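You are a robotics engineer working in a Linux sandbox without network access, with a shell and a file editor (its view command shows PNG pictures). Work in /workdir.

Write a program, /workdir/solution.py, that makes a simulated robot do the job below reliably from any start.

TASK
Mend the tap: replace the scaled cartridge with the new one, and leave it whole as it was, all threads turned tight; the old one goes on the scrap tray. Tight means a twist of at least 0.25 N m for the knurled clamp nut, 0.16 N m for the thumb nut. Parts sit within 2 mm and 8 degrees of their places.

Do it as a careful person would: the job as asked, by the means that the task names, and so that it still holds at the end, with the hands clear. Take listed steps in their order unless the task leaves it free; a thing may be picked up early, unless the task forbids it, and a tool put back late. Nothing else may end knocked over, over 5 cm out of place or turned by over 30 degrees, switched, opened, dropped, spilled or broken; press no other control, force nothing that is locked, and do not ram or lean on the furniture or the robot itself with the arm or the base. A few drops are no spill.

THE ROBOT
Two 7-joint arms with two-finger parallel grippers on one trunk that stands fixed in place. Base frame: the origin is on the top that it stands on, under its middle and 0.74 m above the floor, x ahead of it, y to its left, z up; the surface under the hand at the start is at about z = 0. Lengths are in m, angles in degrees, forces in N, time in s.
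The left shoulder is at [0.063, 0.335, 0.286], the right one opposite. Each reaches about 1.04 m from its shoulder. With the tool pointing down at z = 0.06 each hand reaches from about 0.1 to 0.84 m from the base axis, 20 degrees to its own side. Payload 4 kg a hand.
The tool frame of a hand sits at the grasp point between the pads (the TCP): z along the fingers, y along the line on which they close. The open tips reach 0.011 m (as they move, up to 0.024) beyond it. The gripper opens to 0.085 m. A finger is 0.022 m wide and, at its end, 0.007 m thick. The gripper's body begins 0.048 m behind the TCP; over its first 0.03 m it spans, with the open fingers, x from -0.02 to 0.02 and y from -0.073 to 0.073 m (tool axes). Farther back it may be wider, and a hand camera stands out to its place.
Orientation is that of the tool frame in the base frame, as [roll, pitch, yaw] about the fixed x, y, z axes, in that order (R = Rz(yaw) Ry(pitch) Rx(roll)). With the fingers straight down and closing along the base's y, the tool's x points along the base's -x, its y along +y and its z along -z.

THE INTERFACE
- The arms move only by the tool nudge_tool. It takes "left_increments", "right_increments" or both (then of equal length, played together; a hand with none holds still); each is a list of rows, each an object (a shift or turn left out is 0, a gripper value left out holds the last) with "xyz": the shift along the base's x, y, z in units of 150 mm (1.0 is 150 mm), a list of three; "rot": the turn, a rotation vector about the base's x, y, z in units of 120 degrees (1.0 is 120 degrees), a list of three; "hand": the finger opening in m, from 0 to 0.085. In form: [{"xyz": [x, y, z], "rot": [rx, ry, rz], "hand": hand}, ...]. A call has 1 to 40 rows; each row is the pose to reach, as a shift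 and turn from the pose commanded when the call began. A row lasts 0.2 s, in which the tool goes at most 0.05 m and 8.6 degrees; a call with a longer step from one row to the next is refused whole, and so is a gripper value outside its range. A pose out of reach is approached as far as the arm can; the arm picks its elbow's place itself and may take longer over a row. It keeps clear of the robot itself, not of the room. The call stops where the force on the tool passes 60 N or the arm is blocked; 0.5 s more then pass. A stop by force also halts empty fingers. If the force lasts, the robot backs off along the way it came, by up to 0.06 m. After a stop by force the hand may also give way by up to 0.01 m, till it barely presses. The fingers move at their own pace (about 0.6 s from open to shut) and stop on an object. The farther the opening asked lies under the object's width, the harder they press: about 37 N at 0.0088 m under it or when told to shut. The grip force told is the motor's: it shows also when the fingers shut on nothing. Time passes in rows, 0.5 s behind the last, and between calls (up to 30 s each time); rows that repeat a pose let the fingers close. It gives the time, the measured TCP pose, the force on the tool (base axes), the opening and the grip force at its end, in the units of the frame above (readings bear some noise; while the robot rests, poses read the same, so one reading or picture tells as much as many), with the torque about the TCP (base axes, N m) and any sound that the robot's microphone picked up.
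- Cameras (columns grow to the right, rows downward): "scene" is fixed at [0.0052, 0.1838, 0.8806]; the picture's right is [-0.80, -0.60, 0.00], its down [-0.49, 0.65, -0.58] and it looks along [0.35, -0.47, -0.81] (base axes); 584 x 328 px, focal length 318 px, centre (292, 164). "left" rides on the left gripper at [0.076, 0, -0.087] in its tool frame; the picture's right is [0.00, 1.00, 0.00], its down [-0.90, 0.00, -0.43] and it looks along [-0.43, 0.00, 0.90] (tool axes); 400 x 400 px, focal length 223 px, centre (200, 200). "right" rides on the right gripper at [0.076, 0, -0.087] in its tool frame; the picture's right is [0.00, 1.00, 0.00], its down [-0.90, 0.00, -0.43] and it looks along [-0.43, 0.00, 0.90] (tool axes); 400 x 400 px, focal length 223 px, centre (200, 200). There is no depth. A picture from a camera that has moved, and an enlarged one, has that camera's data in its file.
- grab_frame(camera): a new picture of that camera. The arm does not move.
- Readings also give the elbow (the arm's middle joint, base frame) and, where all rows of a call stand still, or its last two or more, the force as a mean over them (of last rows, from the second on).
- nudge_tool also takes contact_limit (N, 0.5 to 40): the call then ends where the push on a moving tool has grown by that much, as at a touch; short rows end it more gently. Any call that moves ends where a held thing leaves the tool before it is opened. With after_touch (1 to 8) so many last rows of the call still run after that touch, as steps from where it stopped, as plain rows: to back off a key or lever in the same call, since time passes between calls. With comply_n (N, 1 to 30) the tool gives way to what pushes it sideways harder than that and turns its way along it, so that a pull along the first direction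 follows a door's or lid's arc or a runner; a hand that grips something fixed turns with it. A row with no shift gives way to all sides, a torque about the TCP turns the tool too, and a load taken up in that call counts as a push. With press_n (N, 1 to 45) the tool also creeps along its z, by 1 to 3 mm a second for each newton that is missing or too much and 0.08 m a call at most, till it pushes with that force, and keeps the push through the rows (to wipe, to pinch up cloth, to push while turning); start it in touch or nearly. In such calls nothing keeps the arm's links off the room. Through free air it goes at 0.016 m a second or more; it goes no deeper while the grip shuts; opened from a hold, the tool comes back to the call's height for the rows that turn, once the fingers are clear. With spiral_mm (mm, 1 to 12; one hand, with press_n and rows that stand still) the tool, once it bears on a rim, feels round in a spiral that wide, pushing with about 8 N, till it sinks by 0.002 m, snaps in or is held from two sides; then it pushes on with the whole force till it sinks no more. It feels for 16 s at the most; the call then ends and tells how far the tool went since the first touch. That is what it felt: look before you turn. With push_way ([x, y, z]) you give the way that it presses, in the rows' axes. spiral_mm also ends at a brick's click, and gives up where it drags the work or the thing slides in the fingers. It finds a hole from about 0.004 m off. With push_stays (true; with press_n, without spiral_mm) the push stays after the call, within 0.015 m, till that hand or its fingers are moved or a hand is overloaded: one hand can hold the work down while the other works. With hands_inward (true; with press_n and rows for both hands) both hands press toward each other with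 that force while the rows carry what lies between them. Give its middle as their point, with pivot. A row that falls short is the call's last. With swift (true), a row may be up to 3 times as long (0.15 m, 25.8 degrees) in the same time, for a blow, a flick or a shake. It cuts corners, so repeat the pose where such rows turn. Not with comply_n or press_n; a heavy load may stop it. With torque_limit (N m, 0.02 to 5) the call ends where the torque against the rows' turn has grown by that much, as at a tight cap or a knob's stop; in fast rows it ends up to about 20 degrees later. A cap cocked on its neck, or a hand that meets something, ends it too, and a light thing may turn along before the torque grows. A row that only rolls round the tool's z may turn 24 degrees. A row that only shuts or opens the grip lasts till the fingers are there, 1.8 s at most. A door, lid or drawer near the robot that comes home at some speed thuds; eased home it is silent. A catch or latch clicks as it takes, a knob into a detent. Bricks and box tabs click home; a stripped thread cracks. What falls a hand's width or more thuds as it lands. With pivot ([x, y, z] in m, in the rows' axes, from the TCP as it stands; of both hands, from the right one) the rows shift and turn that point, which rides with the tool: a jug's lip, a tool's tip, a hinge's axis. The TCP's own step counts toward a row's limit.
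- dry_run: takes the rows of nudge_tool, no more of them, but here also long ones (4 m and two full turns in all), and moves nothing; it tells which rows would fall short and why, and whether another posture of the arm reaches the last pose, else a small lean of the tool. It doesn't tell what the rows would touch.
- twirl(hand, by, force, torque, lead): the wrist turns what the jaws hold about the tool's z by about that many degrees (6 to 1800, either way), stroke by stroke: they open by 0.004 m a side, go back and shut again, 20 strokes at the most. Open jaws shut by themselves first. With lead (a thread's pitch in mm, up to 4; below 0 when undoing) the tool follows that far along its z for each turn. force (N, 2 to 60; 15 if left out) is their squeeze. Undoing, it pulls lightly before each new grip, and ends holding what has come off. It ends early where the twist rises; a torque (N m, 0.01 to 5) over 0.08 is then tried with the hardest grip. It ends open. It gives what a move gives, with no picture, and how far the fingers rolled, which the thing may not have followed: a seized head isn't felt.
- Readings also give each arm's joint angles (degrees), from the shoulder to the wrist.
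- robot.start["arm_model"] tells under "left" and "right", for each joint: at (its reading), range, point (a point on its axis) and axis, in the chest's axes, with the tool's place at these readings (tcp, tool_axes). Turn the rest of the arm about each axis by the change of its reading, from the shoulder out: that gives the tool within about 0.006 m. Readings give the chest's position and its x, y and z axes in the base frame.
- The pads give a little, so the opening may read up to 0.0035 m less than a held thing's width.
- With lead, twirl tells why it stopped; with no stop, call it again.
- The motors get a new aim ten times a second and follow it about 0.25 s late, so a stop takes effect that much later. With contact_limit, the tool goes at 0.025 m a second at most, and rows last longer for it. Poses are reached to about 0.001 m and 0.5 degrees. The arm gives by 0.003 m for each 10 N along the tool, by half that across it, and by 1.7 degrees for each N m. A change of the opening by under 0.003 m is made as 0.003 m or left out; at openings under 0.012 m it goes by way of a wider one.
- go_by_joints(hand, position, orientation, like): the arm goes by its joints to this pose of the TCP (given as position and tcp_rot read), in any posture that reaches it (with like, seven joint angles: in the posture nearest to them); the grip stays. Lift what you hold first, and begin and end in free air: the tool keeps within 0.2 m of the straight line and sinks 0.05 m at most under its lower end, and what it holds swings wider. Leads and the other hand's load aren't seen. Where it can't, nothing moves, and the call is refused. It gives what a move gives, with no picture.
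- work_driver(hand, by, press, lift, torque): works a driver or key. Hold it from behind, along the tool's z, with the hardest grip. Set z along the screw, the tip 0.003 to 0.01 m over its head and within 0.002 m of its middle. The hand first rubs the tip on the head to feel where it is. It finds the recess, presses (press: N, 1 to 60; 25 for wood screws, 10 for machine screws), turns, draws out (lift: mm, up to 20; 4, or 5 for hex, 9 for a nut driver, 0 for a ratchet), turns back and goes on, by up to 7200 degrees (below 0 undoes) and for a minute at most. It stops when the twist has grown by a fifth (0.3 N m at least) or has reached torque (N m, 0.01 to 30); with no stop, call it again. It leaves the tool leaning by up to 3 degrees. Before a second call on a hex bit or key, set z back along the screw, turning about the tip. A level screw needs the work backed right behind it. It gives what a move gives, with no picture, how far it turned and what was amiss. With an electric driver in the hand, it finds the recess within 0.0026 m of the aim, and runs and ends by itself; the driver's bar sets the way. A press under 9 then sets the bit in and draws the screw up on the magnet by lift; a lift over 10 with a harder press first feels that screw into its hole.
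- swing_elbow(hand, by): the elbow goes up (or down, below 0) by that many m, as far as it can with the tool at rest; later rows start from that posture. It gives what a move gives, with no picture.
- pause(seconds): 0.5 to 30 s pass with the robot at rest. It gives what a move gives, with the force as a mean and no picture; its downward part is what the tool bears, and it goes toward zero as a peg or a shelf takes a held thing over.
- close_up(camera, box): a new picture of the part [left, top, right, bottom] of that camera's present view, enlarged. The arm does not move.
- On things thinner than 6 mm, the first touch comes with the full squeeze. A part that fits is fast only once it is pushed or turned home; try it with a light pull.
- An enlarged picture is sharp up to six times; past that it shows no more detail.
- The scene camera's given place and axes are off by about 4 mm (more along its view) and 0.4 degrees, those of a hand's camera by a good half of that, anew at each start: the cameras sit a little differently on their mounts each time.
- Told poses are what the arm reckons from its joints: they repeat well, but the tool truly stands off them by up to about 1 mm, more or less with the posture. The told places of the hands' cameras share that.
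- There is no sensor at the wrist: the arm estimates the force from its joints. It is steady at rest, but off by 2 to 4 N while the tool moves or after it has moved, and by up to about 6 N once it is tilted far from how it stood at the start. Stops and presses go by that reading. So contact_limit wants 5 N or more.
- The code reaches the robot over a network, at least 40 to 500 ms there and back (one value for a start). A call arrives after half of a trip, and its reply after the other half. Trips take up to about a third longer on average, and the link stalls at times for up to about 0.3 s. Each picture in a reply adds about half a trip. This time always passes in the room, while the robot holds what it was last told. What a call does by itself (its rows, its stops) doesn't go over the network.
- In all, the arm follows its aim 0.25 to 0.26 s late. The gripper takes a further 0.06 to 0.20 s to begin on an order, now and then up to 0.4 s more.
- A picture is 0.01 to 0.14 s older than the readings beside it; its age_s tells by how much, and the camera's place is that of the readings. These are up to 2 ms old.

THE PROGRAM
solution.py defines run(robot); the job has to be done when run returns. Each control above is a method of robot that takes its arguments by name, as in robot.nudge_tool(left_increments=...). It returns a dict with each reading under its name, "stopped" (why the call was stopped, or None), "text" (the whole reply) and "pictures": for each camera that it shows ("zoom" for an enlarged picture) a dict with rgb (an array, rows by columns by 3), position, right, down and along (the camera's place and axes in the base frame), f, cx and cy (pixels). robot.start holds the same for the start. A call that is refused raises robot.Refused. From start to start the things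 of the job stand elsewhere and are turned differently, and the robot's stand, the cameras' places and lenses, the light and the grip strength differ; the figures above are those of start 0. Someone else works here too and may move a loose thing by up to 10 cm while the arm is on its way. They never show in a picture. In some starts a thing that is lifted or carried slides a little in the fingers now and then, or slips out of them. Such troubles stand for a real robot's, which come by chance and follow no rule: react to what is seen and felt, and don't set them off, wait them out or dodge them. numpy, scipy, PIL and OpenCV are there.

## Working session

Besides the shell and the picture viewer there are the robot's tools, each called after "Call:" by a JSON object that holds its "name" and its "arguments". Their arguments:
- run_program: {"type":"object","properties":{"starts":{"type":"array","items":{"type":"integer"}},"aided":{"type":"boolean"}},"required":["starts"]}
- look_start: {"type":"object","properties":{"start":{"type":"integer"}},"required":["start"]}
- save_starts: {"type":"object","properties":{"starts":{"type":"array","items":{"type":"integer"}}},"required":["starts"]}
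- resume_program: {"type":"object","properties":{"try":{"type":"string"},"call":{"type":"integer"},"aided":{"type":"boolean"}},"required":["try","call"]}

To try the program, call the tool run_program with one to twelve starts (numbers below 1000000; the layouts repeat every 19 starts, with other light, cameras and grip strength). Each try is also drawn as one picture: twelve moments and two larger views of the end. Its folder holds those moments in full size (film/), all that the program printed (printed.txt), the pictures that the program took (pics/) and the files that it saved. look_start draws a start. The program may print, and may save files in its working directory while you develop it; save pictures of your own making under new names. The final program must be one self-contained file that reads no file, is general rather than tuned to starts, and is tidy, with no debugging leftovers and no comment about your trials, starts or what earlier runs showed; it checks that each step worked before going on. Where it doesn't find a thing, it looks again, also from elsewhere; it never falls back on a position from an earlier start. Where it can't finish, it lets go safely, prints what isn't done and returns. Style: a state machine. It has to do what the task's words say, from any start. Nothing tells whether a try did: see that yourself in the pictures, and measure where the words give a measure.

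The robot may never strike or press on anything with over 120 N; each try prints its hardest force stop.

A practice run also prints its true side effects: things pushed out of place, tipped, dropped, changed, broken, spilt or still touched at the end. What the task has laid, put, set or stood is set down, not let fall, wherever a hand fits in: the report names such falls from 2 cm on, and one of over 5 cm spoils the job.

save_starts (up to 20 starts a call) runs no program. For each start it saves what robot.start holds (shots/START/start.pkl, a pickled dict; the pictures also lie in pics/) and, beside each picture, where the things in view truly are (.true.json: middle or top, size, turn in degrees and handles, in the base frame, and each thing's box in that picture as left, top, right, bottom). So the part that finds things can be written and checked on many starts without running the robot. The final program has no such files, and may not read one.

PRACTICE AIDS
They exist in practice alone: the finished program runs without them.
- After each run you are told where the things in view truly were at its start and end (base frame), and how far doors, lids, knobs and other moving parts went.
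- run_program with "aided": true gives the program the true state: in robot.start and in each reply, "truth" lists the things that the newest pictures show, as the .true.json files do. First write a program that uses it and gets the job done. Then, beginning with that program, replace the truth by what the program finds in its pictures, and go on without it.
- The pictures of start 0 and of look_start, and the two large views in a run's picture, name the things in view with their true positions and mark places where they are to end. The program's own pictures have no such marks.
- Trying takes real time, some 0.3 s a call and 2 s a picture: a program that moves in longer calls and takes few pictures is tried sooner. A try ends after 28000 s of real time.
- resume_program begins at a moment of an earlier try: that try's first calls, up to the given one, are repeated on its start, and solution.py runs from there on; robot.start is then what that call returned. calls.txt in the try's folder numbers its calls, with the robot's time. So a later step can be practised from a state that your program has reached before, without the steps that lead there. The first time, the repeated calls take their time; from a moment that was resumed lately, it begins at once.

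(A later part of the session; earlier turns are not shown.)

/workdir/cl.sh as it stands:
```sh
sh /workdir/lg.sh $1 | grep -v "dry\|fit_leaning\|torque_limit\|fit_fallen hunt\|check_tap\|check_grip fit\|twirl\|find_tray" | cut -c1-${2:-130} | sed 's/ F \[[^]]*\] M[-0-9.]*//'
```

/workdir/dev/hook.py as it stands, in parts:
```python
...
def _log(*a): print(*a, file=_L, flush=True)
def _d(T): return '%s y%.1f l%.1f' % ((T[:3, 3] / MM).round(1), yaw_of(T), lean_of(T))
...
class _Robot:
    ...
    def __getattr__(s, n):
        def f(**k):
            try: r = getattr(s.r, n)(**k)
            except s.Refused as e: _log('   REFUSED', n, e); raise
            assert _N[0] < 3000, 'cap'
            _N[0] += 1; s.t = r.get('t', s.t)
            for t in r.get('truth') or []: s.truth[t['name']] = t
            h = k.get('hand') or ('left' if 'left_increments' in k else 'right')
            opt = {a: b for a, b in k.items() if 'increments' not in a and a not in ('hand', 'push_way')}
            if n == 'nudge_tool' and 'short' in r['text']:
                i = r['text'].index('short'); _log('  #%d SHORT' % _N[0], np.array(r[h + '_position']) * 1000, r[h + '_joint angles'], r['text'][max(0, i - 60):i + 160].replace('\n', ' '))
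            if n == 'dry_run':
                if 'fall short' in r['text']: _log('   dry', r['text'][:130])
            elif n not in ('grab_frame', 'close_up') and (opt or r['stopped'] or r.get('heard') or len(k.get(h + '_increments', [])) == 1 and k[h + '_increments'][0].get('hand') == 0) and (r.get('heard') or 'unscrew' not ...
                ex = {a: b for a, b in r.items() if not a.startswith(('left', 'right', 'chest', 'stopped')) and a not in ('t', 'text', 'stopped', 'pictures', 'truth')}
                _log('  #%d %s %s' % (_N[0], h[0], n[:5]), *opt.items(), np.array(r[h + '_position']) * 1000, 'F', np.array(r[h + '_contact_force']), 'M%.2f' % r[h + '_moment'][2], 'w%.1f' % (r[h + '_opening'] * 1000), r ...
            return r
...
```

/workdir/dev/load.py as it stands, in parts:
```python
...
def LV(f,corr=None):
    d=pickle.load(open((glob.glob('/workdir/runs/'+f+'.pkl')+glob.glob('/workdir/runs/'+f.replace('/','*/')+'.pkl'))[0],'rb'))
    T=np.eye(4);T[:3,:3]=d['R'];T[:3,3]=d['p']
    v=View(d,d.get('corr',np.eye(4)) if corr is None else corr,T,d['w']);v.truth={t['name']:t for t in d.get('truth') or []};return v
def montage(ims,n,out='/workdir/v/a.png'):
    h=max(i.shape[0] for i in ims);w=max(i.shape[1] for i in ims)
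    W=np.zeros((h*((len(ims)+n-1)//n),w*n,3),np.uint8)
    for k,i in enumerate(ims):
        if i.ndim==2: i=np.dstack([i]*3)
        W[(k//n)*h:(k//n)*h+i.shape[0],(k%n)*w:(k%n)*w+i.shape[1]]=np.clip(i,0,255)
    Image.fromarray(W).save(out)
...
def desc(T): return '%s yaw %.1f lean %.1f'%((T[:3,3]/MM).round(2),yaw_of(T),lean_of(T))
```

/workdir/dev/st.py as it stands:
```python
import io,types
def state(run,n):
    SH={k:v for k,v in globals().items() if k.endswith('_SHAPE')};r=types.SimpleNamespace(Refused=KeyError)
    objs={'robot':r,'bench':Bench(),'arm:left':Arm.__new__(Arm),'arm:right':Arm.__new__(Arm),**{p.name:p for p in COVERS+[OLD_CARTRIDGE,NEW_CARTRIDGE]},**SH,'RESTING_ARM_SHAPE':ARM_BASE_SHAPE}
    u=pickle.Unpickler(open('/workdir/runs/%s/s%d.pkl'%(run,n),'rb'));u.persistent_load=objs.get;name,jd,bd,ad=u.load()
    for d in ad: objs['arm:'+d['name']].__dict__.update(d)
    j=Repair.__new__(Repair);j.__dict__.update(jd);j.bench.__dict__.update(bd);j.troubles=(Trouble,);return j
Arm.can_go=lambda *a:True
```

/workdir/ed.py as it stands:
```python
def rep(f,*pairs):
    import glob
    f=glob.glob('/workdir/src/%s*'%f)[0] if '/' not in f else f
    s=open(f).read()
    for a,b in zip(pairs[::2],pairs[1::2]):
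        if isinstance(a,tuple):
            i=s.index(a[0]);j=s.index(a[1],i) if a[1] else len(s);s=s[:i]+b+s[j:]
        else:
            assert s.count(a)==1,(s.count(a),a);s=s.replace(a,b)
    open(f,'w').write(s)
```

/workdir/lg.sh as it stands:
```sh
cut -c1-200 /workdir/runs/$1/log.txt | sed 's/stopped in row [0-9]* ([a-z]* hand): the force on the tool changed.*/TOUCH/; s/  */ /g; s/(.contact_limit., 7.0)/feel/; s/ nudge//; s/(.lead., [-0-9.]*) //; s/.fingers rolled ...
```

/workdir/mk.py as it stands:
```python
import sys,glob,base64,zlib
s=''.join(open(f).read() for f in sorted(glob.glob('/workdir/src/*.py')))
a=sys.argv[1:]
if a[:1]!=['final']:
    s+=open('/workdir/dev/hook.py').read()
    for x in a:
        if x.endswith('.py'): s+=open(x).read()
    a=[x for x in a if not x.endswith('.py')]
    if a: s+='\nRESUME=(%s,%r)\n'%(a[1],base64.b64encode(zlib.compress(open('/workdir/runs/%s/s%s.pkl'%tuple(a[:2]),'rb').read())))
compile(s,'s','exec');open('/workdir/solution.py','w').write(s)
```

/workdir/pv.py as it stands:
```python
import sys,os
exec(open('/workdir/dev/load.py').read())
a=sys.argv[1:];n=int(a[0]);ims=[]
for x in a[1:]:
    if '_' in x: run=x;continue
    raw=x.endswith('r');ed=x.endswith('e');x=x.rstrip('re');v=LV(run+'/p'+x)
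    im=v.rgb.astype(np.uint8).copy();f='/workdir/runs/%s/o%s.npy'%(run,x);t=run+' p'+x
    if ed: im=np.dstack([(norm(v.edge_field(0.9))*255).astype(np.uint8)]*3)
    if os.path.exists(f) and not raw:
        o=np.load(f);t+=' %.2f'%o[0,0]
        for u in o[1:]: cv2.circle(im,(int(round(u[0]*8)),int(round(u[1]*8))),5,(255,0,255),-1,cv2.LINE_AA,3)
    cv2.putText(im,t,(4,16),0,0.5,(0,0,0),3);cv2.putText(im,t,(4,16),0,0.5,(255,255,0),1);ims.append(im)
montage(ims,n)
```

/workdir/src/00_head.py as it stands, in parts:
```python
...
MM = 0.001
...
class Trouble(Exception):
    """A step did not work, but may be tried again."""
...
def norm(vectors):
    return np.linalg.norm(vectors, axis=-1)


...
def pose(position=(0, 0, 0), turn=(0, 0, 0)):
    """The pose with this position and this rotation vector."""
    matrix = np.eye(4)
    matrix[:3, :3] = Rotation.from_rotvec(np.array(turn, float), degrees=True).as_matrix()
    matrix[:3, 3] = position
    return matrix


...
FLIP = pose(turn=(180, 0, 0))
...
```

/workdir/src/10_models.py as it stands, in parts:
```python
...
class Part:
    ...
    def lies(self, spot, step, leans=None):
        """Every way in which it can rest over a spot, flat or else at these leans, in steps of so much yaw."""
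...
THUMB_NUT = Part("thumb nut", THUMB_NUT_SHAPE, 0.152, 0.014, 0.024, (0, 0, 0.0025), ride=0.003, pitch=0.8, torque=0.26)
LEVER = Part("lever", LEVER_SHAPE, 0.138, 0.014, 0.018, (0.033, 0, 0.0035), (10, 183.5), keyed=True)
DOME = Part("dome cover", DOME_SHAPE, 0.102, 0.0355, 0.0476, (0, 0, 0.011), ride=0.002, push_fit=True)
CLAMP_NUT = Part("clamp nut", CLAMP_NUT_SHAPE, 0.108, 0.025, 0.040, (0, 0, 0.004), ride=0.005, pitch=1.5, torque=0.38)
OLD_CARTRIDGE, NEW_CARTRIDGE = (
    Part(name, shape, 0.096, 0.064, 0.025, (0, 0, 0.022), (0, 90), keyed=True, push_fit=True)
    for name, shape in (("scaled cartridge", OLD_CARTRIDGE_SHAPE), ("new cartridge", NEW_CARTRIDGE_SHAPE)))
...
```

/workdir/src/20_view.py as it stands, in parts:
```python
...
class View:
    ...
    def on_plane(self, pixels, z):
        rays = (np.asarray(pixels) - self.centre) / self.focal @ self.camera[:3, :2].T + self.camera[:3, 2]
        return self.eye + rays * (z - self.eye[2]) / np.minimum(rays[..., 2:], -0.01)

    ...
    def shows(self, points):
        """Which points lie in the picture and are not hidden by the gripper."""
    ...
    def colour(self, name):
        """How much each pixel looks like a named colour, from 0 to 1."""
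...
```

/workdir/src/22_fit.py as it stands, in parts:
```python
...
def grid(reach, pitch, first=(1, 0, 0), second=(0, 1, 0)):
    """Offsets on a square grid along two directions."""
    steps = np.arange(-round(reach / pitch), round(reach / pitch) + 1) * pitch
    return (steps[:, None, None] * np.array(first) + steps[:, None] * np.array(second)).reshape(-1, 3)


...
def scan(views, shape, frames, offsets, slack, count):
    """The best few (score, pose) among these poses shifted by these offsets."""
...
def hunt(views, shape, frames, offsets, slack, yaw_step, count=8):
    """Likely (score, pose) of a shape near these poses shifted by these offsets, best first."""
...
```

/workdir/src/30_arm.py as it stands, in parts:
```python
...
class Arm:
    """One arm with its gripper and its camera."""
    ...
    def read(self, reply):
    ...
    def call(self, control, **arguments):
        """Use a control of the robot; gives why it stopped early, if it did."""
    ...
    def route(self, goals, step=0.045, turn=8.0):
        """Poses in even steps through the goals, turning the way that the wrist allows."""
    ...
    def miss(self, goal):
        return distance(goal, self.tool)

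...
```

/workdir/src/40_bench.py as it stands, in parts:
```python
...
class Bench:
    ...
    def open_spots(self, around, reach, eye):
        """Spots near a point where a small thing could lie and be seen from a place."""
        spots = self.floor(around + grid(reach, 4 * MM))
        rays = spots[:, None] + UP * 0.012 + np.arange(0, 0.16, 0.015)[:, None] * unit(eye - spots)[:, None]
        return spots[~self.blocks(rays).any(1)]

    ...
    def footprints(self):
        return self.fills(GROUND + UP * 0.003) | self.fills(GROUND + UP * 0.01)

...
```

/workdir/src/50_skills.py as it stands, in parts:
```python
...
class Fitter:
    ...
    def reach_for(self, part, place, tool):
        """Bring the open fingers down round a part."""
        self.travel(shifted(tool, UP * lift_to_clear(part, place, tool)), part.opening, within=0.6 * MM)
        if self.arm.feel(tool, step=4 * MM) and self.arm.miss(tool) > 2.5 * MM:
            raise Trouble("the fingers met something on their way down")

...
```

Call:
{"name": "resume_program", "arguments": {"try": "034_start24", "call": 581, "aided": true}}

```text
start 24: the program ran to its end; ended at 6418 s after 2370 calls; force stops 0; side effects: none; picture: runs/035_start24/film.png
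truly, at the start (base frame, m): new cartridge middle [0.218, 0.07, 0.036], turned -90.0 degrees; tap lever middle [0.221, -0.09, 0.149], turned -90.0 degrees; dome cover middle [0.258, -0.09, 0.12], turned -90.0 degrees; thumb nut middle [0.258, -0.09, 0.159], turned -90.0 degrees; scrap tray middle [0.257, -0.253, 0.014], turned -152.0 degrees; mixer tap leaflet middle [0.505, -0.158, 0.133], turned -91.0 degrees; spare mixer tap middle [0.241, -0.09, 0.058], turned -90.0 degrees
truly, at the end (base frame, m): 
#583 search (lever): the left hand did not arrive. 
#604 fetch (lever): the fingers met something on their way down
#693 fasten (lever): it is not home
#837 search (lever): it was not found
#1176 pull_out (lever): the hand cannot get at it
#1339 pull_out (lever): the hand cannot get at it
#1505 pull_out (lever): the hand cannot get at it
#1660 pull_out (lever): the hand cannot get at it
#1974 pull_out (lever): the hand cannot get at it
#2276 search (lever): it was not found
Not done: fit the lever; fit the thumb nut
```

```bash
cd /workdir; sh cl.sh 035_start24 120 | awk '/it is not home/{p=1} p{n++} n<12' | grep -v "look_round\|feel.*w[0-9.]* *$" | head -80
```

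```text
== #581 t0 search lever
!! TROUBLE the left hand did not arrive. 
== #583 t911 recover lever
== #584 t912 search lever
 fit_fallen fit p[2, 3] 0.48 [409.9 205.1 15. ] y43.1 l176.5 0.5s
== #593 t928 fetch lever
 check_place fit p[4] 0.49 [409.6 204.8 15. ] y43.3 l176.5 0.2s
 #604 l feel [344.2 143.3 27.5] w34.4 TOUCH
!! TROUBLE the fingers met something on their way down
== #604 t947 recover lever
 #608 l go_by ('position', [0.4104948017500542, 0.09830306751318174, 0.4]) ('orientation', [180, 0, -34.170631605946376]
== #608 t965 search lever
 fit_fallen fit p[6, 7] 0.48 [409.5 205.3 15. ] y43.0 l176.5 0.5s
== #617 t981 fetch lever
 check_place fit p[8] 0.51 [409.3 204.9 15. ] y41.5 l176.5 0.2s
 #626 l [343.5 145.9 25. ] w18.7 
== #627 t999 set_on lever
== #627 t999 put_down lever
 grip [46.65 0. 75.75] pitch -124.6 spin 0.0 -> [46.67 -0.9 76.49] pitch -125.1 spin -1.2 None
== #628 t999 turn_lever_over lever
 #633 l feel [369.1 139.8 96.7] w18.7 TOUCH
 #634 l ('contact_limit', 30) [389.4 92.7 41.4] w19.3 TOUCH
== #636 t1018 search lever
 fit_fallen fit p[11, 12] 0.56 [363.9 173.3 3. ] y-72.9 l10.0 0.5s
== #645 t1033 fetch lever
 check_place fit p[13] 0.48 [364.2 173.4 3. ] y-73.2 l10.0 0.2s
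 #658 l [374.4 140.7 25.8] w18.7 
== #659 t1057 set_on lever
 locate_tap hunt p[16, 17, 18] 0.44 [259.3 -90.1 0.7] y-179.8 l0.0 1.3s
 grip [34.42 0. 22.59] pitch -10.4 spin 180.0 -> [32.92 -0.34 22.84] pitch -9.7 spin -179.9 None
== #687 t1092 fasten lever
 measure fit p[22, 23] 0.05 [259. -88.5 138.3] y-179.5 l4.0 1.4s
!! TROUBLE it is not home
== #693 t1099 recover lever
== #694 t1104 search lever
 locate_tap hunt p[26, 27, 28] 0.61 [259.1 -90. 0.7] y-179.7 l0.0 1.3s
 measure fit p[31, 32] 0.06 [262.9 -89.2 139.5] y-179.4 l1.1 1.5s
 fit_fallen fit p[34, 35] 0.13 [342.1 95.1 15.1] y34.7 l176.5 0.5s
 fit_fallen fit p[37, 38] 0.15 [178.3 31. 18.8] y-86.4 l176.5 0.5s
 fit_fallen fit p[39, 40] 0.22 [ 187.7 -171.3 20.5] y5.9 l90.0 0.5s
```

```bash
cd /workdir && cat > dev/drop2.py <<'EOF'

def setup(j):
    rng = np.random.default_rng(int(np.asarray(j.arm.whole_picture['rgb']).sum()))
    kinds = [('put_down', THUMB_NUT), ('put_down', LEVER), ('put_down', DOME), ('put_down', CLAMP_NUT), ('put_down', OLD_CARTRIDGE),
             ('set_on', NEW_CARTRIDGE), ('set_on', CLAMP_NUT), ('set_on', DOME), ('set_on', LEVER), ('set_on', THUMB_NUT)]
    w = np.array([1, 2, .7, .7, 1.5, 3, .7, .7, 2, 1.5]); todo = [kinds[k] for k in rng.choice(10, 3, False, w / w.sum())]
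    _log('PLAN', [(a, b.name) for a, b in todo])
    move = Arm.move
    def m(s, *goals, **k):
        if j.held and s is j.arm and (_J[1], j.held) in todo and s.miss(goals[-1]) > 0.04 and (_J[1] == 'put_down' or goals[-1][2, 3] > 0.15):
            if _J[1] == 'put_down' or rng.random() < 0.6 or s.tool[2, 3] > 0.15:
                todo.remove((_J[1], j.held)); way = s.route(goals, 0.028); n = int(rng.integers(0, len(way)))
                rows = s.rows(way[:n + 3][:40]); rows[s.name + '_increments'][min(n, 39)]['hand'] = j.held.width + 0.012
                s.call('nudge_tool', **rows); _log('DROP', j.held.name, 0, round(way[n][2, 3], 3), _d(way[n] @ FLIP))
                s.least_opening = None; raise Trouble('forced slip')
        return move(s, *goals, **k)
    Arm.move = m
EOF
python - <<'EOF'
import sys; sys.path.insert(0,'/workdir')
from ed import rep
rep('/workdir/dev/hook.py','_N[0] < 3000','_N[0] < 1500')
rep('50','self.arm.miss(tool) > 2.5 * MM:\n            raise Trouble("the fingers met','self.arm.miss(tool) > 3.5 * MM:\n            raise Trouble("the fingers met')
EOF
python mk.py dev/drop2.py
```

```text
(no output)
```

Call:
{"name": "run_program", "arguments": {"starts": [38,39,40,41,42,44,46,49,55,56], "aided": true}}

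```text
start 38: the program ran to its end; ended at 1674 s after 825 calls; force stops 0; side effects: none; picture: runs/036_start38/film.png
truly, at the start (base frame, m): new cartridge middle [0.266, 0.008, 0.036], turned -88.0 degrees; tap lever middle [0.27, -0.14, 0.149], turned -90.0 degrees; dome cover middle [0.308, -0.14, 0.12], turned -90.0 degrees; thumb nut middle [0.308, -0.14, 0.159], turned -90.0 degrees; scrap tray middle [0.248, -0.362, 0.014], turned -21.0 degrees; mixer tap leaflet middle [0.561, -0.24, 0.133], turned -91.0 degrees; spare mixer tap middle [0.29, -0.14, 0.058], turned -90.0 degrees; yellow whale t-shirt middle [0.604, -0.547, 0.033], its own corners (two of the hem, then the upper outer ends) [[0.692, -0.512, 0.013], [0.61, -0.507, 0.002], [0.527, -0.479, 0.004], [0.639, -0.639, 0.001]], the middle of its top edge [0.523, -0.585, 0.006], 21% lying open; blue spares tray middle [0.267, 0.028, 0.006], turned -88.0 degrees
truly, at the end (base frame, m): new cartridge middle [0.289, -0.137, 0.129], turned -88.0 degrees; tap lever middle [0.508, 0.056, 0.007], turned -42.0 degrees; knurled clamp nut middle [0.308, -0.046, 0.024], turned -28.0 degrees; dome cover middle [0.406, 0.135, 0.018], turned 83.0 degrees; thumb nut middle [0.415, 0.04, 0.007], turned 48.0 degrees; scaled cartridge middle [0.251, -0.362, 0.036], turned -139.0 degrees; scrap tray middle [0.248, -0.362, 0.014], turned -21.0 degrees
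#235 put_down (clamp nut): forced slip
#312 set_on (new cartridge): forced slip
#369 search (new cartridge): it was not found
#475 search (new cartridge): it was not found
#579 search (new cartridge): it was not found
#683 search (new cartridge): it was not found
#811 search (new cartridge): it was not found
Not done: fit the new cartridge; fit the clamp nut; fit the dome cover; fit the lever; fit the thumb nut

start 39: the program ran to its end; ended at 1898 s after 1059 calls; force stops 0; side effects: none; picture: runs/036_start39/film.png
truly, at the start (base frame, m): new cartridge middle [0.171, 0.06, 0.036], turned -93.0 degrees; tap lever middle [0.171, -0.09, 0.149], turned -90.0 degrees; dome cover middle [0.208, -0.09, 0.12], turned -90.0 degrees; thumb nut middle [0.208, -0.09, 0.159], turned -90.0 degrees; scrap tray middle [0.185, -0.251, 0.014], turned 84.0 degrees; mixer tap leaflet middle [0.475, -0.115, 0.133], turned -103.0 degrees; yellow whale t-shirt middle [0.504, -0.497, 0.033], its own corners (two of the hem, then the upper outer ends) [[0.593, -0.462, 0.013], [0.51, -0.457, 0.002], [0.427, -0.429, 0.004], [0.54, -0.589, 0.001]], the middle of its top edge [0.423, -0.535, 0.006], 21% lying open
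truly, at the end (base frame, m): new cartridge middle [0.546, 0.12, 0.011], turned 81.0 degrees; tap lever middle [0.317, 0.069, 0.007], turned -136.0 degrees; knurled clamp nut middle [0.34, -0.045, 0.013], turned 142.0 degrees; dome cover middle [0.354, 0.155, 0.018], turned 130.0 degrees; thumb nut middle [0.25, -0.03, 0.037], turned 124.0 degrees; scaled cartridge middle [0.24, -0.253, 0.036], turned 29.0 degrees; scrap tray middle [0.236, -0.248, 0.014], turned 84.0 degrees
#110 put_down (thumb nut): forced slip
#192 search (thumb nut): it was not found
#302 search (thumb nut): it was not found
#493 search (thumb nut): it was not found
#860 set_on (new cartridge): forced slip
#915 pull_out (new cartridge): the hand cannot get at it
#955 pull_out (new cartridge): the hand cannot get at it
#965 pull_out (new cartridge): the hand cannot get at it
#1005 pull_out (new cartridge): the hand cannot get at it
#1045 pull_out (new cartridge): the hand cannot get at it
Not done: fit the new cartridge; fit the clamp nut; fit the dome cover; fit the lever; fit the thumb nut

start 40: the program ran to its end; ended at 1354 s after 655 calls; force stops 0; side effects: none; picture: runs/036_start40/film.png
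truly, at the start (base frame, m): new cartridge middle [0.419, 0.3, 0.036], turned -136.0 degrees; tap lever middle [0.304, 0.205, 0.149], turned -135.0 degrees; dome cover middle [0.331, 0.178, 0.12], turned -135.0 degrees; thumb nut middle [0.331, 0.178, 0.159], turned -135.0 degrees; scrap tray middle [0.161, 0.115, 0.014], turned -86.0 degrees; mixer tap leaflet middle [0.499, -0.013, 0.133], turned -136.0 degrees; spare mixer tap middle [0.319, 0.191, 0.058], turned -135.0 degrees; blue spares tray middle [0.434, 0.313, 0.006], turned -136.0 degrees
truly, at the end (base frame, m): new cartridge middle [0.33, 0.179, 0.128], turned -135.0 degrees; tap lever middle [0.305, 0.204, 0.149], turned -136.0 degrees; dome cover middle [0.331, 0.178, 0.12], turned 119.0 degrees; thumb nut middle [0.331, 0.178, 0.159], turned 155.0 degrees; scaled cartridge middle [0.163, 0.117, 0.036], turned 61.0 degrees; scrap tray middle [0.161, 0.115, 0.014], turned -86.0 degrees
#113 put_down (thumb nut): forced slip
#173 put_down (lever): forced slip
#335 set_on (new cartridge): forced slip
#583 fetch (thumb nut): it is not where it was
The tap is mended.

start 41: the program ran to its end; ended at 1196 s after 615 calls; force stops 0; side effects: none; picture: runs/036_start41/film.png
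truly, at the start (base frame, m): new cartridge middle [0.241, 0.363, 0.036], turned -87.0 degrees; tap lever middle [0.22, 0.21, 0.149], turned -90.0 degrees; dome cover middle [0.258, 0.21, 0.12], turned -90.0 degrees; thumb nut middle [0.258, 0.21, 0.159], turned -90.0 degrees; scrap tray middle [0.164, -0.004, 0.014], turned 171.0 degrees; mixer tap leaflet middle [0.512, 0.212, 0.133], turned -85.0 degrees; spare mixer tap middle [0.24, 0.21, 0.058], turned -90.0 degrees; folded blue t-shirt middle [0.544, 0.594, 0.03], turned 91.0 degrees; yellow whale t-shirt middle [0.554, -0.197, 0.033], its own corners (two of the hem, then the upper outer ends) [[0.642, -0.162, 0.013], [0.56, -0.157, 0.002], [0.477, -0.129, 0.004], [0.589, -0.289, 0.001]], the middle of its top edge [0.473, -0.235, 0.006], 21% lying open; folded grey t-shirt middle [0.548, 0.601, 0.01], turned 89.0 degrees; blue spares tray middle [0.242, 0.383, 0.006], turned -87.0 degrees
truly, at the end (base frame, m): new cartridge middle [0.257, 0.21, 0.128], turned -91.0 degrees; tap lever middle [0.221, 0.211, 0.149], turned -91.0 degrees; dome cover middle [0.258, 0.21, 0.12], turned 165.0 degrees; thumb nut middle [0.258, 0.21, 0.159], turned 71.0 degrees; scaled cartridge middle [0.166, -0.002, 0.036], turned -101.0 degrees; scrap tray middle [0.164, -0.004, 0.014], turned 171.0 degrees
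#263 put_down (scaled cartridge): forced slip
#471 set_on (lever): forced slip
#544 set_on (thumb nut): forced slip
The tap is mended.

start 42: the program ran to its end; ended at 1325 s after 622 calls; force stops 0; side effects: none; picture: runs/036_start42/film.png
truly, at the start (base frame, m): new cartridge middle [0.237, 0.369, 0.036], turned -90.0 degrees; tap lever middle [0.22, 0.21, 0.149], turned -90.0 degrees; dome cover middle [0.258, 0.21, 0.12], turned -90.0 degrees; thumb nut middle [0.258, 0.21, 0.159], turned -90.0 degrees; scrap tray middle [0.182, 0.01, 0.014], turned -161.0 degrees; folded blue t-shirt middle [0.544, 0.594, 0.03], turned 91.0 degrees; folded grey t-shirt middle [0.548, 0.601, 0.01], turned 89.0 degrees; mixer tap leaflet middle [0.563, 0.219, 0.133], turned -84.0 degrees; spare mixer tap middle [0.24, 0.21, 0.058], turned -90.0 degrees; yellow whale t-shirt middle [0.554, -0.197, 0.033], its own corners (two of the hem, then the upper outer ends) [[0.642, -0.162, 0.013], [0.56, -0.157, 0.002], [0.477, -0.129, 0.004], [0.589, -0.289, 0.001]], the middle of its top edge [0.473, -0.235, 0.006], 21% lying open; blue spares tray middle [0.238, 0.389, 0.006], turned -90.0 degrees
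truly, at the end (base frame, m): new cartridge middle [0.256, 0.21, 0.128], turned -90.0 degrees; tap lever middle [0.297, 0.159, 0.037], turned -53.0 degrees; dome cover middle [0.258, 0.21, 0.12], turned -51.0 degrees; thumb nut middle [0.378, 0.004, 0.007], turned 135.0 degrees; scrap tray middle [0.182, 0.01, 0.014], turned -161.0 degrees; blue spares tray middle [0.238, 0.389, 0.006], turned -90.0 degrees
#132 put_down (lever): forced slip
#223 put_down (clamp nut): forced slip
#445 pull_out (lever): the hand cannot get at it
#462 pull_out (lever): the hand cannot get at it
#509 pull_out (lever): the hand cannot get at it
#561 pull_out (lever): the hand cannot get at it
#577 pull_out (lever): the hand cannot get at it
Not done: fit the lever; fit the thumb nut

start 44: the program ran to its end; ended at 913 s after 549 calls; force stops 0; side effects: none; picture: runs/036_start44/film.png
truly, at the start (base frame, m): new cartridge middle [0.244, -0.027, 0.036], turned -96.0 degrees; tap lever middle [0.22, -0.19, 0.149], turned -90.0 degrees; dome cover middle [0.258, -0.19, 0.12], turned -90.0 degrees; thumb nut middle [0.258, -0.19, 0.159], turned -90.0 degrees; scrap tray middle [0.213, -0.444, 0.014], turned 9.0 degrees; mixer tap leaflet middle [0.502, -0.239, 0.133], turned -81.0 degrees; yellow whale t-shirt middle [0.554, -0.597, 0.033], its own corners (two of the hem, then the upper outer ends) [[0.642, -0.562, 0.013], [0.56, -0.557, 0.002], [0.477, -0.529, 0.004], [0.589, -0.689, 0.001]], the middle of its top edge [0.473, -0.635, 0.006], 21% lying open; spare mixer tap middle [0.24, -0.19, 0.058], turned -90.0 degrees; blue spares tray middle [0.248, -0.007, 0.006], turned -96.0 degrees
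truly, at the end (base frame, m): new cartridge middle [0.257, -0.19, 0.128], turned -89.0 degrees; tap lever middle [0.356, 0.142, 0.007], turned -123.0 degrees; knurled clamp nut middle [0.215, 0.17, 0.013], turned -127.0 degrees; dome cover middle [0.366, 0.24, 0.018], turned 104.0 degrees; thumb nut middle [0.395, 0.044, 0.007], turned 176.0 degrees; scaled cartridge middle [0.21, -0.459, 0.036], turned -59.0 degrees; scrap tray middle [0.213, -0.445, 0.014], turned 9.0 degrees
#263 put_down (scaled cartridge): forced slip
#367 set_on (new cartridge): forced slip
#446 set_on (clamp nut): forced slip
set_on (clamp nut): it found no way there; nothing moved
set_on (clamp nut): it found no way there; nothing moved
set_on (clamp nut): it found no way there; nothing moved
set_on (clamp nut): it found no way there; nothing moved
Not done: fit the clamp nut; fit the dome cover; fit the lever; fit the thumb nut

start 46: the program ran to its end; ended at 1158 s after 592 calls; force stops 0; side effects: none; picture: runs/036_start46/film.png
truly, at the start (base frame, m): new cartridge middle [0.183, 0.017, 0.036], turned -92.0 degrees; tap lever middle [0.17, -0.14, 0.149], turned -90.0 degrees; dome cover middle [0.208, -0.14, 0.12], turned -90.0 degrees; thumb nut middle [0.208, -0.14, 0.159], turned -90.0 degrees; scrap tray middle [0.193, -0.36, 0.014], turned 72.0 degrees; mixer tap leaflet middle [0.491, -0.192, 0.133], turned -96.0 degrees; yellow whale t-shirt middle [0.504, -0.547, 0.033], its own corners (two of the hem, then the upper outer ends) [[0.592, -0.512, 0.013], [0.51, -0.507, 0.002], [0.427, -0.479, 0.004], [0.539, -0.639, 0.001]], the middle of its top edge [0.423, -0.585, 0.006], 21% lying open; spare mixer tap middle [0.19, -0.14, 0.058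], turned -90.0 degrees
truly, at the end (base frame, m): tap lever middle [0.171, -0.139, 0.149], turned -90.0 degrees; dome cover middle [0.208, -0.139, 0.12], turned 112.0 degrees; thumb nut middle [0.208, -0.139, 0.159], turned -55.0 degrees; scaled cartridge middle [0.197, -0.341, 0.036], turned -63.0 degrees; scrap tray middle [0.193, -0.36, 0.014], turned 72.0 degrees
#103 put_down (thumb nut): forced slip
#167 put_down (dome cover): forced slip
#289 put_down (scaled cartridge): forced slip
The tap is mended.

start 49: the program ran to its end; ended at 1532 s after 789 calls; force stops 0; side effects: none; picture: runs/036_start49/film.png
truly, at the start (base frame, m): new cartridge middle [0.218, -0.03, 0.036], turned -90.0 degrees; tap lever middle [0.22, -0.19, 0.149], turned -90.0 degrees; dome cover middle [0.258, -0.19, 0.12], turned -90.0 degrees; scrap tray middle [0.201, -0.442, 0.014], turned -39.0 degrees; mixer tap leaflet middle [0.521, -0.176, 0.133], turned -106.0 degrees; yellow whale t-shirt middle [0.554, -0.597, 0.033], its own corners (two of the hem, then the upper outer ends) [[0.642, -0.562, 0.013], [0.56, -0.557, 0.002], [0.477, -0.529, 0.004], [0.589, -0.689, 0.001]], the middle of its top edge [0.473, -0.635, 0.006], 21% lying open; spare mixer tap middle [0.24, -0.19, 0.058], turned -90.0 degrees
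truly, at the end (base frame, m): tap lever middle [0.221, -0.189, 0.149], turned -90.0 degrees; dome cover middle [0.258, -0.19, 0.12], turned 94.0 degrees; scaled cartridge middle [0.202, -0.444, 0.036], turned 22.0 degrees; scrap tray middle [0.201, -0.442, 0.014], turned -39.0 degrees
#146 put_down (lever): forced slip
#179 take_off (dome cover): it slipped out of the fingers
#407 set_on (new cartridge): forced slip
#601 set_on (thumb nut): forced slip
The tap is mended.

start 55: the program ran to its end; ended at 990 s after 518 calls; force stops 0; side effects: none; picture: runs/036_start55/film.png
truly, at the start (base frame, m): new cartridge middle [0.183, 0.069, 0.036], turned -82.0 degrees; tap lever middle [0.17, -0.09, 0.149], turned -90.0 degrees; dome cover middle [0.208, -0.09, 0.12], turned -90.0 degrees; thumb nut middle [0.208, -0.09, 0.159], turned -90.0 degrees; scrap tray middle [0.202, -0.311, 0.014], turned -81.0 degrees; mixer tap leaflet middle [0.495, -0.153, 0.133], turned -88.0 degrees; yellow whale t-shirt middle [0.504, -0.497, 0.033], its own corners (two of the hem, then the upper outer ends) [[0.592, -0.462, 0.013], [0.51, -0.457, 0.002], [0.427, -0.429, 0.004], [0.539, -0.589, 0.001]], the middle of its top edge [0.423, -0.535, 0.006], 21% lying open; spare mixer tap middle [0.19, -0.09, 0.058], turned -90.0 degrees
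truly, at the end (base frame, m): new cartridge middle [0.207, -0.09, 0.128], turned -90.0 degrees; tap lever middle [0.326, 0.118, 0.007], turned -129.0 degrees; knurled clamp nut middle [0.208, -0.09, 0.12], turned -50.0 degrees; dome cover middle [0.341, -0.095, 0.018], turned -7.0 degrees; thumb nut middle [0.294, 0.002, 0.007], turned 141.0 degrees; scaled cartridge middle [0.204, -0.312, 0.036], turned 124.0 degrees; scrap tray middle [0.202, -0.311, 0.014], turned -81.0 degrees
#110 put_down (thumb nut): forced slip
#370 fetch (clamp nut): it is not where it was
#447 set_on (dome cover): forced slip
set_on (dome cover): it found no way there; nothing moved
set_on (dome cover): it found no way there; nothing moved
set_on (dome cover): it found no way there; nothing moved
set_on (dome cover): it found no way there; nothing moved
Not done: fit the dome cover; fit the lever; fit the thumb nut

start 56: the program ran to its end; ended at 1154 s after 594 calls; force stops 0; side effects: none; picture: runs/036_start56/film.png
truly, at the start (base frame, m): new cartridge middle [0.271, 0.014, 0.036], turned -99.0 degrees; tap lever middle [0.27, -0.14, 0.149], turned -90.0 degrees; dome cover middle [0.308, -0.14, 0.12], turned -90.0 degrees; thumb nut middle [0.308, -0.14, 0.159], turned -90.0 degrees; scrap tray middle [0.214, -0.397, 0.014], turned 178.0 degrees; mixer tap leaflet middle [0.61, -0.122, 0.133], turned -94.0 degrees; spare mixer tap middle [0.29, -0.14, 0.058], turned -90.0 degrees; yellow whale t-shirt middle [0.604, -0.547, 0.033], its own corners (two of the hem, then the upper outer ends) [[0.692, -0.512, 0.013], [0.61, -0.507, 0.002], [0.527, -0.479, 0.004], [0.639, -0.639, 0.001]], the middle of its top edge [0.523, -0.585, 0.006],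 21% lying open
truly, at the end (base frame, m): new cartridge middle [0.306, -0.14, 0.128], turned -89.0 degrees; tap lever middle [0.427, 0.108, 0.007], turned -122.0 degrees; knurled clamp nut middle [0.371, 0.23, 0.013], turned -136.0 degrees; dome cover middle [0.448, -0.057, 0.018], turned 166.0 degrees; thumb nut middle [0.425, 0.01, 0.007], turned 172.0 degrees; scaled cartridge middle [0.189, -0.382, 0.036], turned -148.0 degrees; scrap tray middle [0.214, -0.397, 0.014], turned 178.0 degrees
#172 put_down (dome cover): forced slip
#341 set_on (new cartridge): forced slip
#455 set_on (clamp nut): forced slip
set_on (clamp nut): it found no way there; nothing moved
set_on (clamp nut): it found no way there; nothing moved
set_on (clamp nut): it found no way there; nothing moved
set_on (clamp nut): it found no way there; nothing moved
Not done: fit the clamp nut; fit the dome cover; fit the lever; fit the thumb nut
```

```bash
cd /workdir; sh lg.sh 036_start38 | grep -v dry | awk '/DROP new/{p=1} p' | head -12 | cut -c1-130; echo; sh cl.sh 036_start39 110 | awk '/DROP thumb/{p=1} p' | head -9; sh cl.sh 036_start39 110 | awk '/DROP thumb/{p=1} /take_off lever/{if(p)exit} p' | tail -3;  sh cl.sh 036_start39 110 | grep -B3 -m1 "pull_out new"; echo; sh cl.sh 036_start42 110 | grep -A6 "DROP lever"; sh cl.sh 036_start42 110 | grep -B3 -m1 "pull_out lever"; grep -h -B2 -m1 REFUSED runs/036_start{44,55,56}/log.txt | cut -c1-150; sh cl.sh 036_start49 110 | tail -6
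```

```text
DROP new cartridge 0 0.182 [ 308.3 -134.8 182.3] y-57.8 l0.1
!! TROUBLE forced slip
== #312 t588 recover new cartridge
== #314 t592 search new cartridge
 check_tap hunt p[47] 0.43 [ 309.2 -137.3 0.1] y-178.3 l0.0 0.1s
 check_tap fit p[48] 0.43 [ 309.7 -135.6 0.1] y-178.3 l0.0 0.1s
 measure fit p[49, 50] 0.05 [ 309. -136.1 95.4] y-175.0 l2.0 0.8s
 fit_leaning fit p[49, 50] 0.10 [ 327.3 -128.4 92.1] y172.7 l35.0 0.9s
 look_round hunt p[51] 0.13 [322. -76.9 19.7] y111.2 l90.0 2.6s
 look_round hunt p[52] 0.10 [ 217.4 -205.5 45.7] y108.1 l90.0 3.0s
 look_round hunt p[53] 0.29 [ 254.3 -360. 3. ] y129.3 l0.0 2.9s
 fit_fallen hunt p[54, 55] 0.65 [ 251.7 -362.1 3. ] y-142.7 l0.0 1.8s

DROP thumb nut 0 0.205 [237.3 -50.1 204.8] y25.3 l0.0
!! TROUBLE forced slip
== #110 t220 recover thumb nut
== #111 t221 search thumb nut
 look_round hunt p[20] 0.26 [190.2 -16.2 12.1] y91.7 l90.0 0.5s
 fit_fallen fit p[21, 22] 0.20 [202.4 -12.8 10.2] y90.3 l90.0 0.1s
 fit_fallen fit p[23, 24] 0.17 [145.9 -10.1 13. ] y87.6 l90.0 0.1s
 look_round hunt p[25] 0.21 [51. 29.6 12.1] y178.9 l90.0 0.5s
 fit_fallen fit p[26, 27] 0.14 [30.5 6.3 42.5] y-10.5 l90.0 0.1s
 look_round hunt p[186] 0.28 [894.1 274. 12.1] y-73.7 l90.0 0.7s
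 fit_fallen fit p[187, 188] 0.04 [906.1 267.7 12.1] y-91.0 l90.0 0.1s
 fit_fallen fit p[189, 190] 0.04 [940.6 269.3 12.3] y179.9 l90.0 0.1s
 look_round hunt p[210] 0.43 [183.1 32.7 19.7] y-29.3 l90.0 2.6s
 fit_fallen fit p[211, 212] 0.55 [183. 32.6 15.4] y155.4 l90.0 0.7s
== #870 t1460 fetch new cartridge
== #870 t1460 pull_out new cartridge

DROP lever 0 0.163 [315.8 157. 163.4] y36.0 l6.0
!! TROUBLE forced slip
== #132 t254 recover lever
== #133 t256 search lever
 look_round hunt p[24] 0.37 [330.3 180.8 45.1] y35.4 l176.5 3.8s
 fit_fallen fit p[25, 26] 0.44 [330. 181.3 33.2] y-143.7 l10.0 0.5s
== #142 t270 take_off dome cover
 #436 r ('press_n', 45) [258.2 211.2 161.5] w20.5 
 measure fit p[65, 66] 0.41 [257.7 211. 102.1] y-179.9 l0.1 0.8s
== #445 t851 fetch lever
== #445 t851 pull_out lever
  #526 l nudge ('contact_limit', 7.0) [235.9 228.4  30. ] F [-0.8  1.9 -1.4] M0.26 w55.5   
  #527 l nudge [235.7 227.7  29.6] F [-0.4  1.4 -1.6] M0.21 w39.2   
   REFUSED go_by_joints it found no way there; nothing moved
--
  #497 l nudge ('contact_limit', 7.0) [305.5 281.6  34. ] F [-1.  -1.   0.3] M-0.09 w64.4   
  #498 l nudge [305.6 281.9  34.1] F [-0.9 -1.   0.6] M-0.10 w47.2   
   REFUSED go_by_joints it found no way there; nothing moved
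--
  #573 l nudge ('contact_limit', 7.0) [413.4 245.5  26.7] F [ 1.  -1.1  0.3] M0.10 w56.8   
  #574 l nudge [413.5 245.4  26.9] F [ 1.1 -1.3  1. ] M0.10 w39.6   
   REFUSED go_by_joints it found no way there; nothing moved
 #759 l feel [ 258. -189.3 181.7] w40.4 
 #770 l [ 257.6 -189.6 179.5] w24.4 
 measure fit p[116, 117] 0.48 [ 258. -189.8 151.8] y180.0 l3.1 0.7s
== #779 t1510 inspect 
 check_place fit p[119] 0.55 [ 201.8 -442.2 3. ] y-66.4 l0.2 0.2s
END cpu 107
```

```bash
cd /workdir && python pv.py 4 036_start38 49r 50r 036_start39 20 211 036_start42 24 25 036_start49 116 117; sh cl.sh 036_start39 100 | awk '/DROP thumb/{p=1} /take_off lever/{if(p)exit} p' | grep fit_fallen | sort -k5 -r | head -4;  sh cl.sh 036_start39 100 | awk '/pull_out new/{p=1} p' | head -14; python - <<'EOF'
exec(open('/workdir/dev/load.py').read());exec(open('/workdir/dev/st.py').read())
for r,n in (('036_start44',528),('036_start55',499),('036_start56',575)):
    j=state(r,n);print(desc(j.arm.tool@FLIP),j.arm.joints)
EOF
```

```text
 fit_fallen fit p[82] 0.18 [679.6 -69.5 8.5] y0.4 l90.0 0.0s
 fit_fallen fit p[112] 0.01 [-121.1 105.6 11. ] y-36.7 l90.0 0.0s
 fit_fallen fit p[130] 0.18 [ 664.8 -200.8 18.3] y0.3 l90.0 0.0s
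 fit_fallen fit p[108] 0.15 [ 664.5 -279.4 10.8] y179.3 l90.0 0.0s
== #870 t1460 pull_out new cartridge
 #875 l feel [210.9 17. 26.3] w76.5 
 #876 l [210.9 16.8 26.5] w64.5 
 #880 l feel [550.1 150. 22. ] w64.5 TOUCH
== #882 t1494 search new cartridge
 look_round hunt p[213] 0.40 [515.4 127.6 15.7] y-8.8 l90.0 2.5s
 fit_fallen fit p[214, 215] 0.41 [514.8 127.7 13.1] y-57.2 l90.0 0.7s
 look_round hunt p[216] 0.14 [354.9 155.2 -1. ] y36.7 l0.0 2.8s
 look_round hunt p[217] 0.10 [412.1 6.2 45.7] y62.2 l90.0 1.3s
 look_round hunt p[218] 0.13 [649.2 435.1 15.7] y89.8 l90.0 2.2s
 look_round hunt p[219] 0.14 [650.6 130.8 -1. ] y90.2 l0.0 3.1s
 look_round hunt p[220] 0.18 [399.6 -45.2 15.7] y167.0 l90.0 2.3s
 look_round hunt p[221] 0.01 [346.7 451.4 -1. ] y-135.7 l0.0 2.3s
 look_round hunt p[222] 0.12 [664.9 33.8 15.7] y0.3 l90.0 3.1sTraceback (most recent call last):
  File "<stdin>", line 3, in <module>
  File "<string>", line 5, in state
FileNotFoundError: [Errno 2] No such file or directory: '/workdir/runs/036_start44/s528.pkl'
```

View /workdir/v/a.png

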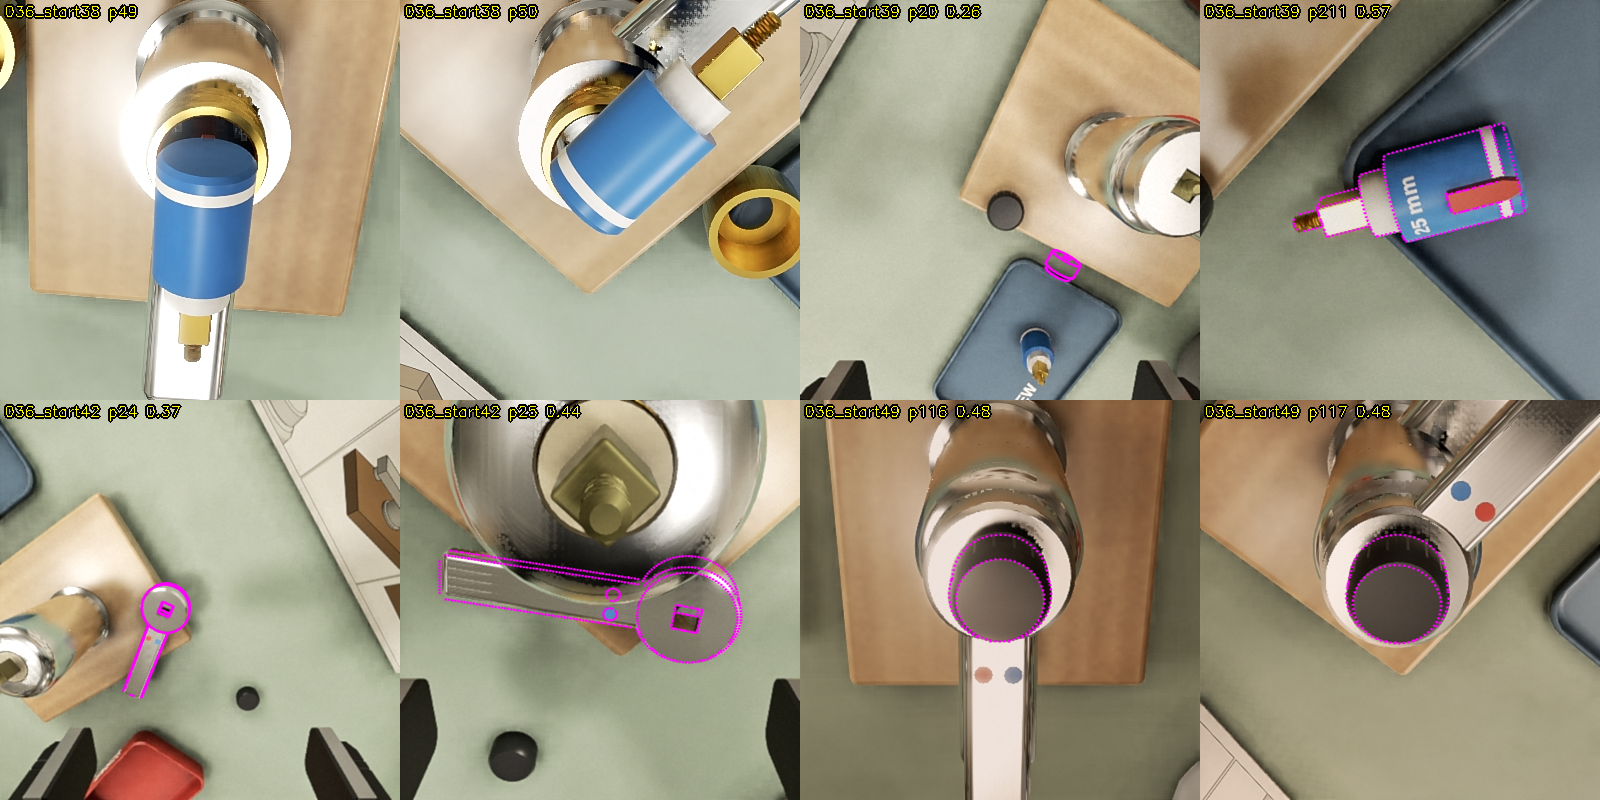

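```bash
cd /workdir && cat > /tmp/f.py <<'EOF'
exec(open('/workdir/dev/load.py').read());exec(open('/workdir/dev/st.py').read())
j=state('036_start39',111);v=LV('036_start39/p20');around=v.on_plane((200,200),0);t=np.array([.25,-.03,.03]);part=THUMB_NUT
spots=j.bench.open_spots(around,.12,v.eye);print(spots[np.argsort(norm(spots-t))[:3]],desc(j.bench.tap))
print([(round(s,2),desc(T)) for s,T in hunt([v],part.shape,[pose(t)],grid(.008,4*MM),2.5*MM,10)[:1]], v.colour('black')[210,205],v.rgb[210,205],np.percentile(v.rgb.max(2),80))
off=spots[v.shows(spots)]-around
print([(round(s,2),int(norm(T[:3,3]-t)/MM)) for s,T in scan([v],part.shape,part.lies(around,10),off,2.5*MM,60)])
ims=[]
for n in (870,915):
    j=state('036_start39',n);b=j.bench
    im=np.dstack([b.cluttered*255,b.bare*160,b.footprints()*255]).astype(np.uint8);im[109,174]=255;ims.append(cv2.resize(im[::-1,::-1],None,fx=2.5,fy=2.5,interpolation=0))
montage(ims,2)
import os
for r in ('036_start44','036_start55','036_start56'):
    l=[x for x in open('runs/%s/log.txt'%r) if x.startswith('==') and 'recover' in x][-1];j=state(r,int(l.split()[1][1:]));print(desc(j.arm.tool@FLIP),j.arm.joints)
EOF
python /tmp/f.py
```

```text
[[ 0.2501 -0.017   0.    ]
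 [ 0.2461 -0.017   0.    ]
 [ 0.2541 -0.017   0.    ]] [207.99 -89.96  -0.44] yaw -180.0 lean 0.0
[(0.52, '[250.69 -30.34  30.  ] yaw 5.3 lean 0.0')] 1.0 [89. 84. 77.] 202.0
[(np.float64(0.43), 102), (np.float64(0.42), 94), (np.float64(0.42), 63), (np.float64(0.39), 103), (np.float64(0.39), 62), (np.float64(0.39), 95), (np.float64(0.38), 101), (np.float64(0.36), 77), (np.float64(0.36), 61), (np.float64(0.3), 97), (np.float64(0.29), 61), (np.float64(0.29), 90), (np.float64(0.29), 82), (np.float64(0.29), 104), (np.float64(0.29), 54), (np.float64(0.28), 81), (np.float64(0.28), 104), (np.float64(0.28), 98), (np.float64(0.28), 106), (np.float64(0.28), 58), (np.float64(0.28), 106), (np.float64(0.28), 92), (np.float64(0.28), 71), (np.float64(0.28), 96), (np.float64(0.28), 96), (np.float64(0.27), 119), (np.float64(0.26), 113), (np.float64(0.26), 113), (np.float64(0.26), 62), (np.float64(0.26), 105), (np.float64(0.26), 113), (np.float64(0.26), 80), (np.float64(0.25), 89), (np.float64(0.25), 119), (np.float64(0.25), 95), (np.float64(0.24), 92), (np.float64(0.24), 123), (np.float64(0.24), 117), (np.float64(0.24), 56), (np.float64(0.23), 105), (np.float64(0.23), 61), (np.float64(0.23), 119), (np.float64(0.23), 60), (np.float64(0.22), 117), (np.float64(0.22), 46), (np.float64(0.22), 55), (np.float64(0.22), 53), (np.float64(0.22), 57), (np.float64(0.22), 86), (np.float64(0.21), 121), (np.float64(0.21), 122), (np.float64(0.21), 113), (np.float64(0.21), 119), (np.float64(0.2), 76), (np.float64(0.2), 124), (np.float64(0.2), 115), (np.float64(0.2), 122), (np.float64(0.2), 57), (np.float64(0.19), 119), (np.float64(0.19), 127)]
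[302.3 252.2 399.2] yaw -114.0 lean 45.0 [-13.7, 6.7, 7.6, 99.1, 147.8, -107.1, -44.9]
[384.3 274.3 400.5] yaw -152.7 lean 10.0 [64.9, 22.2, 89.7, 83.1, 156.7, -106.3, -5.3]
[422.1 243.3 399.8] yaw -14.2 lean 0.4 [72.9, 27.9, 97.9, 82.3, 151.9, -100.9, -145.3]
```

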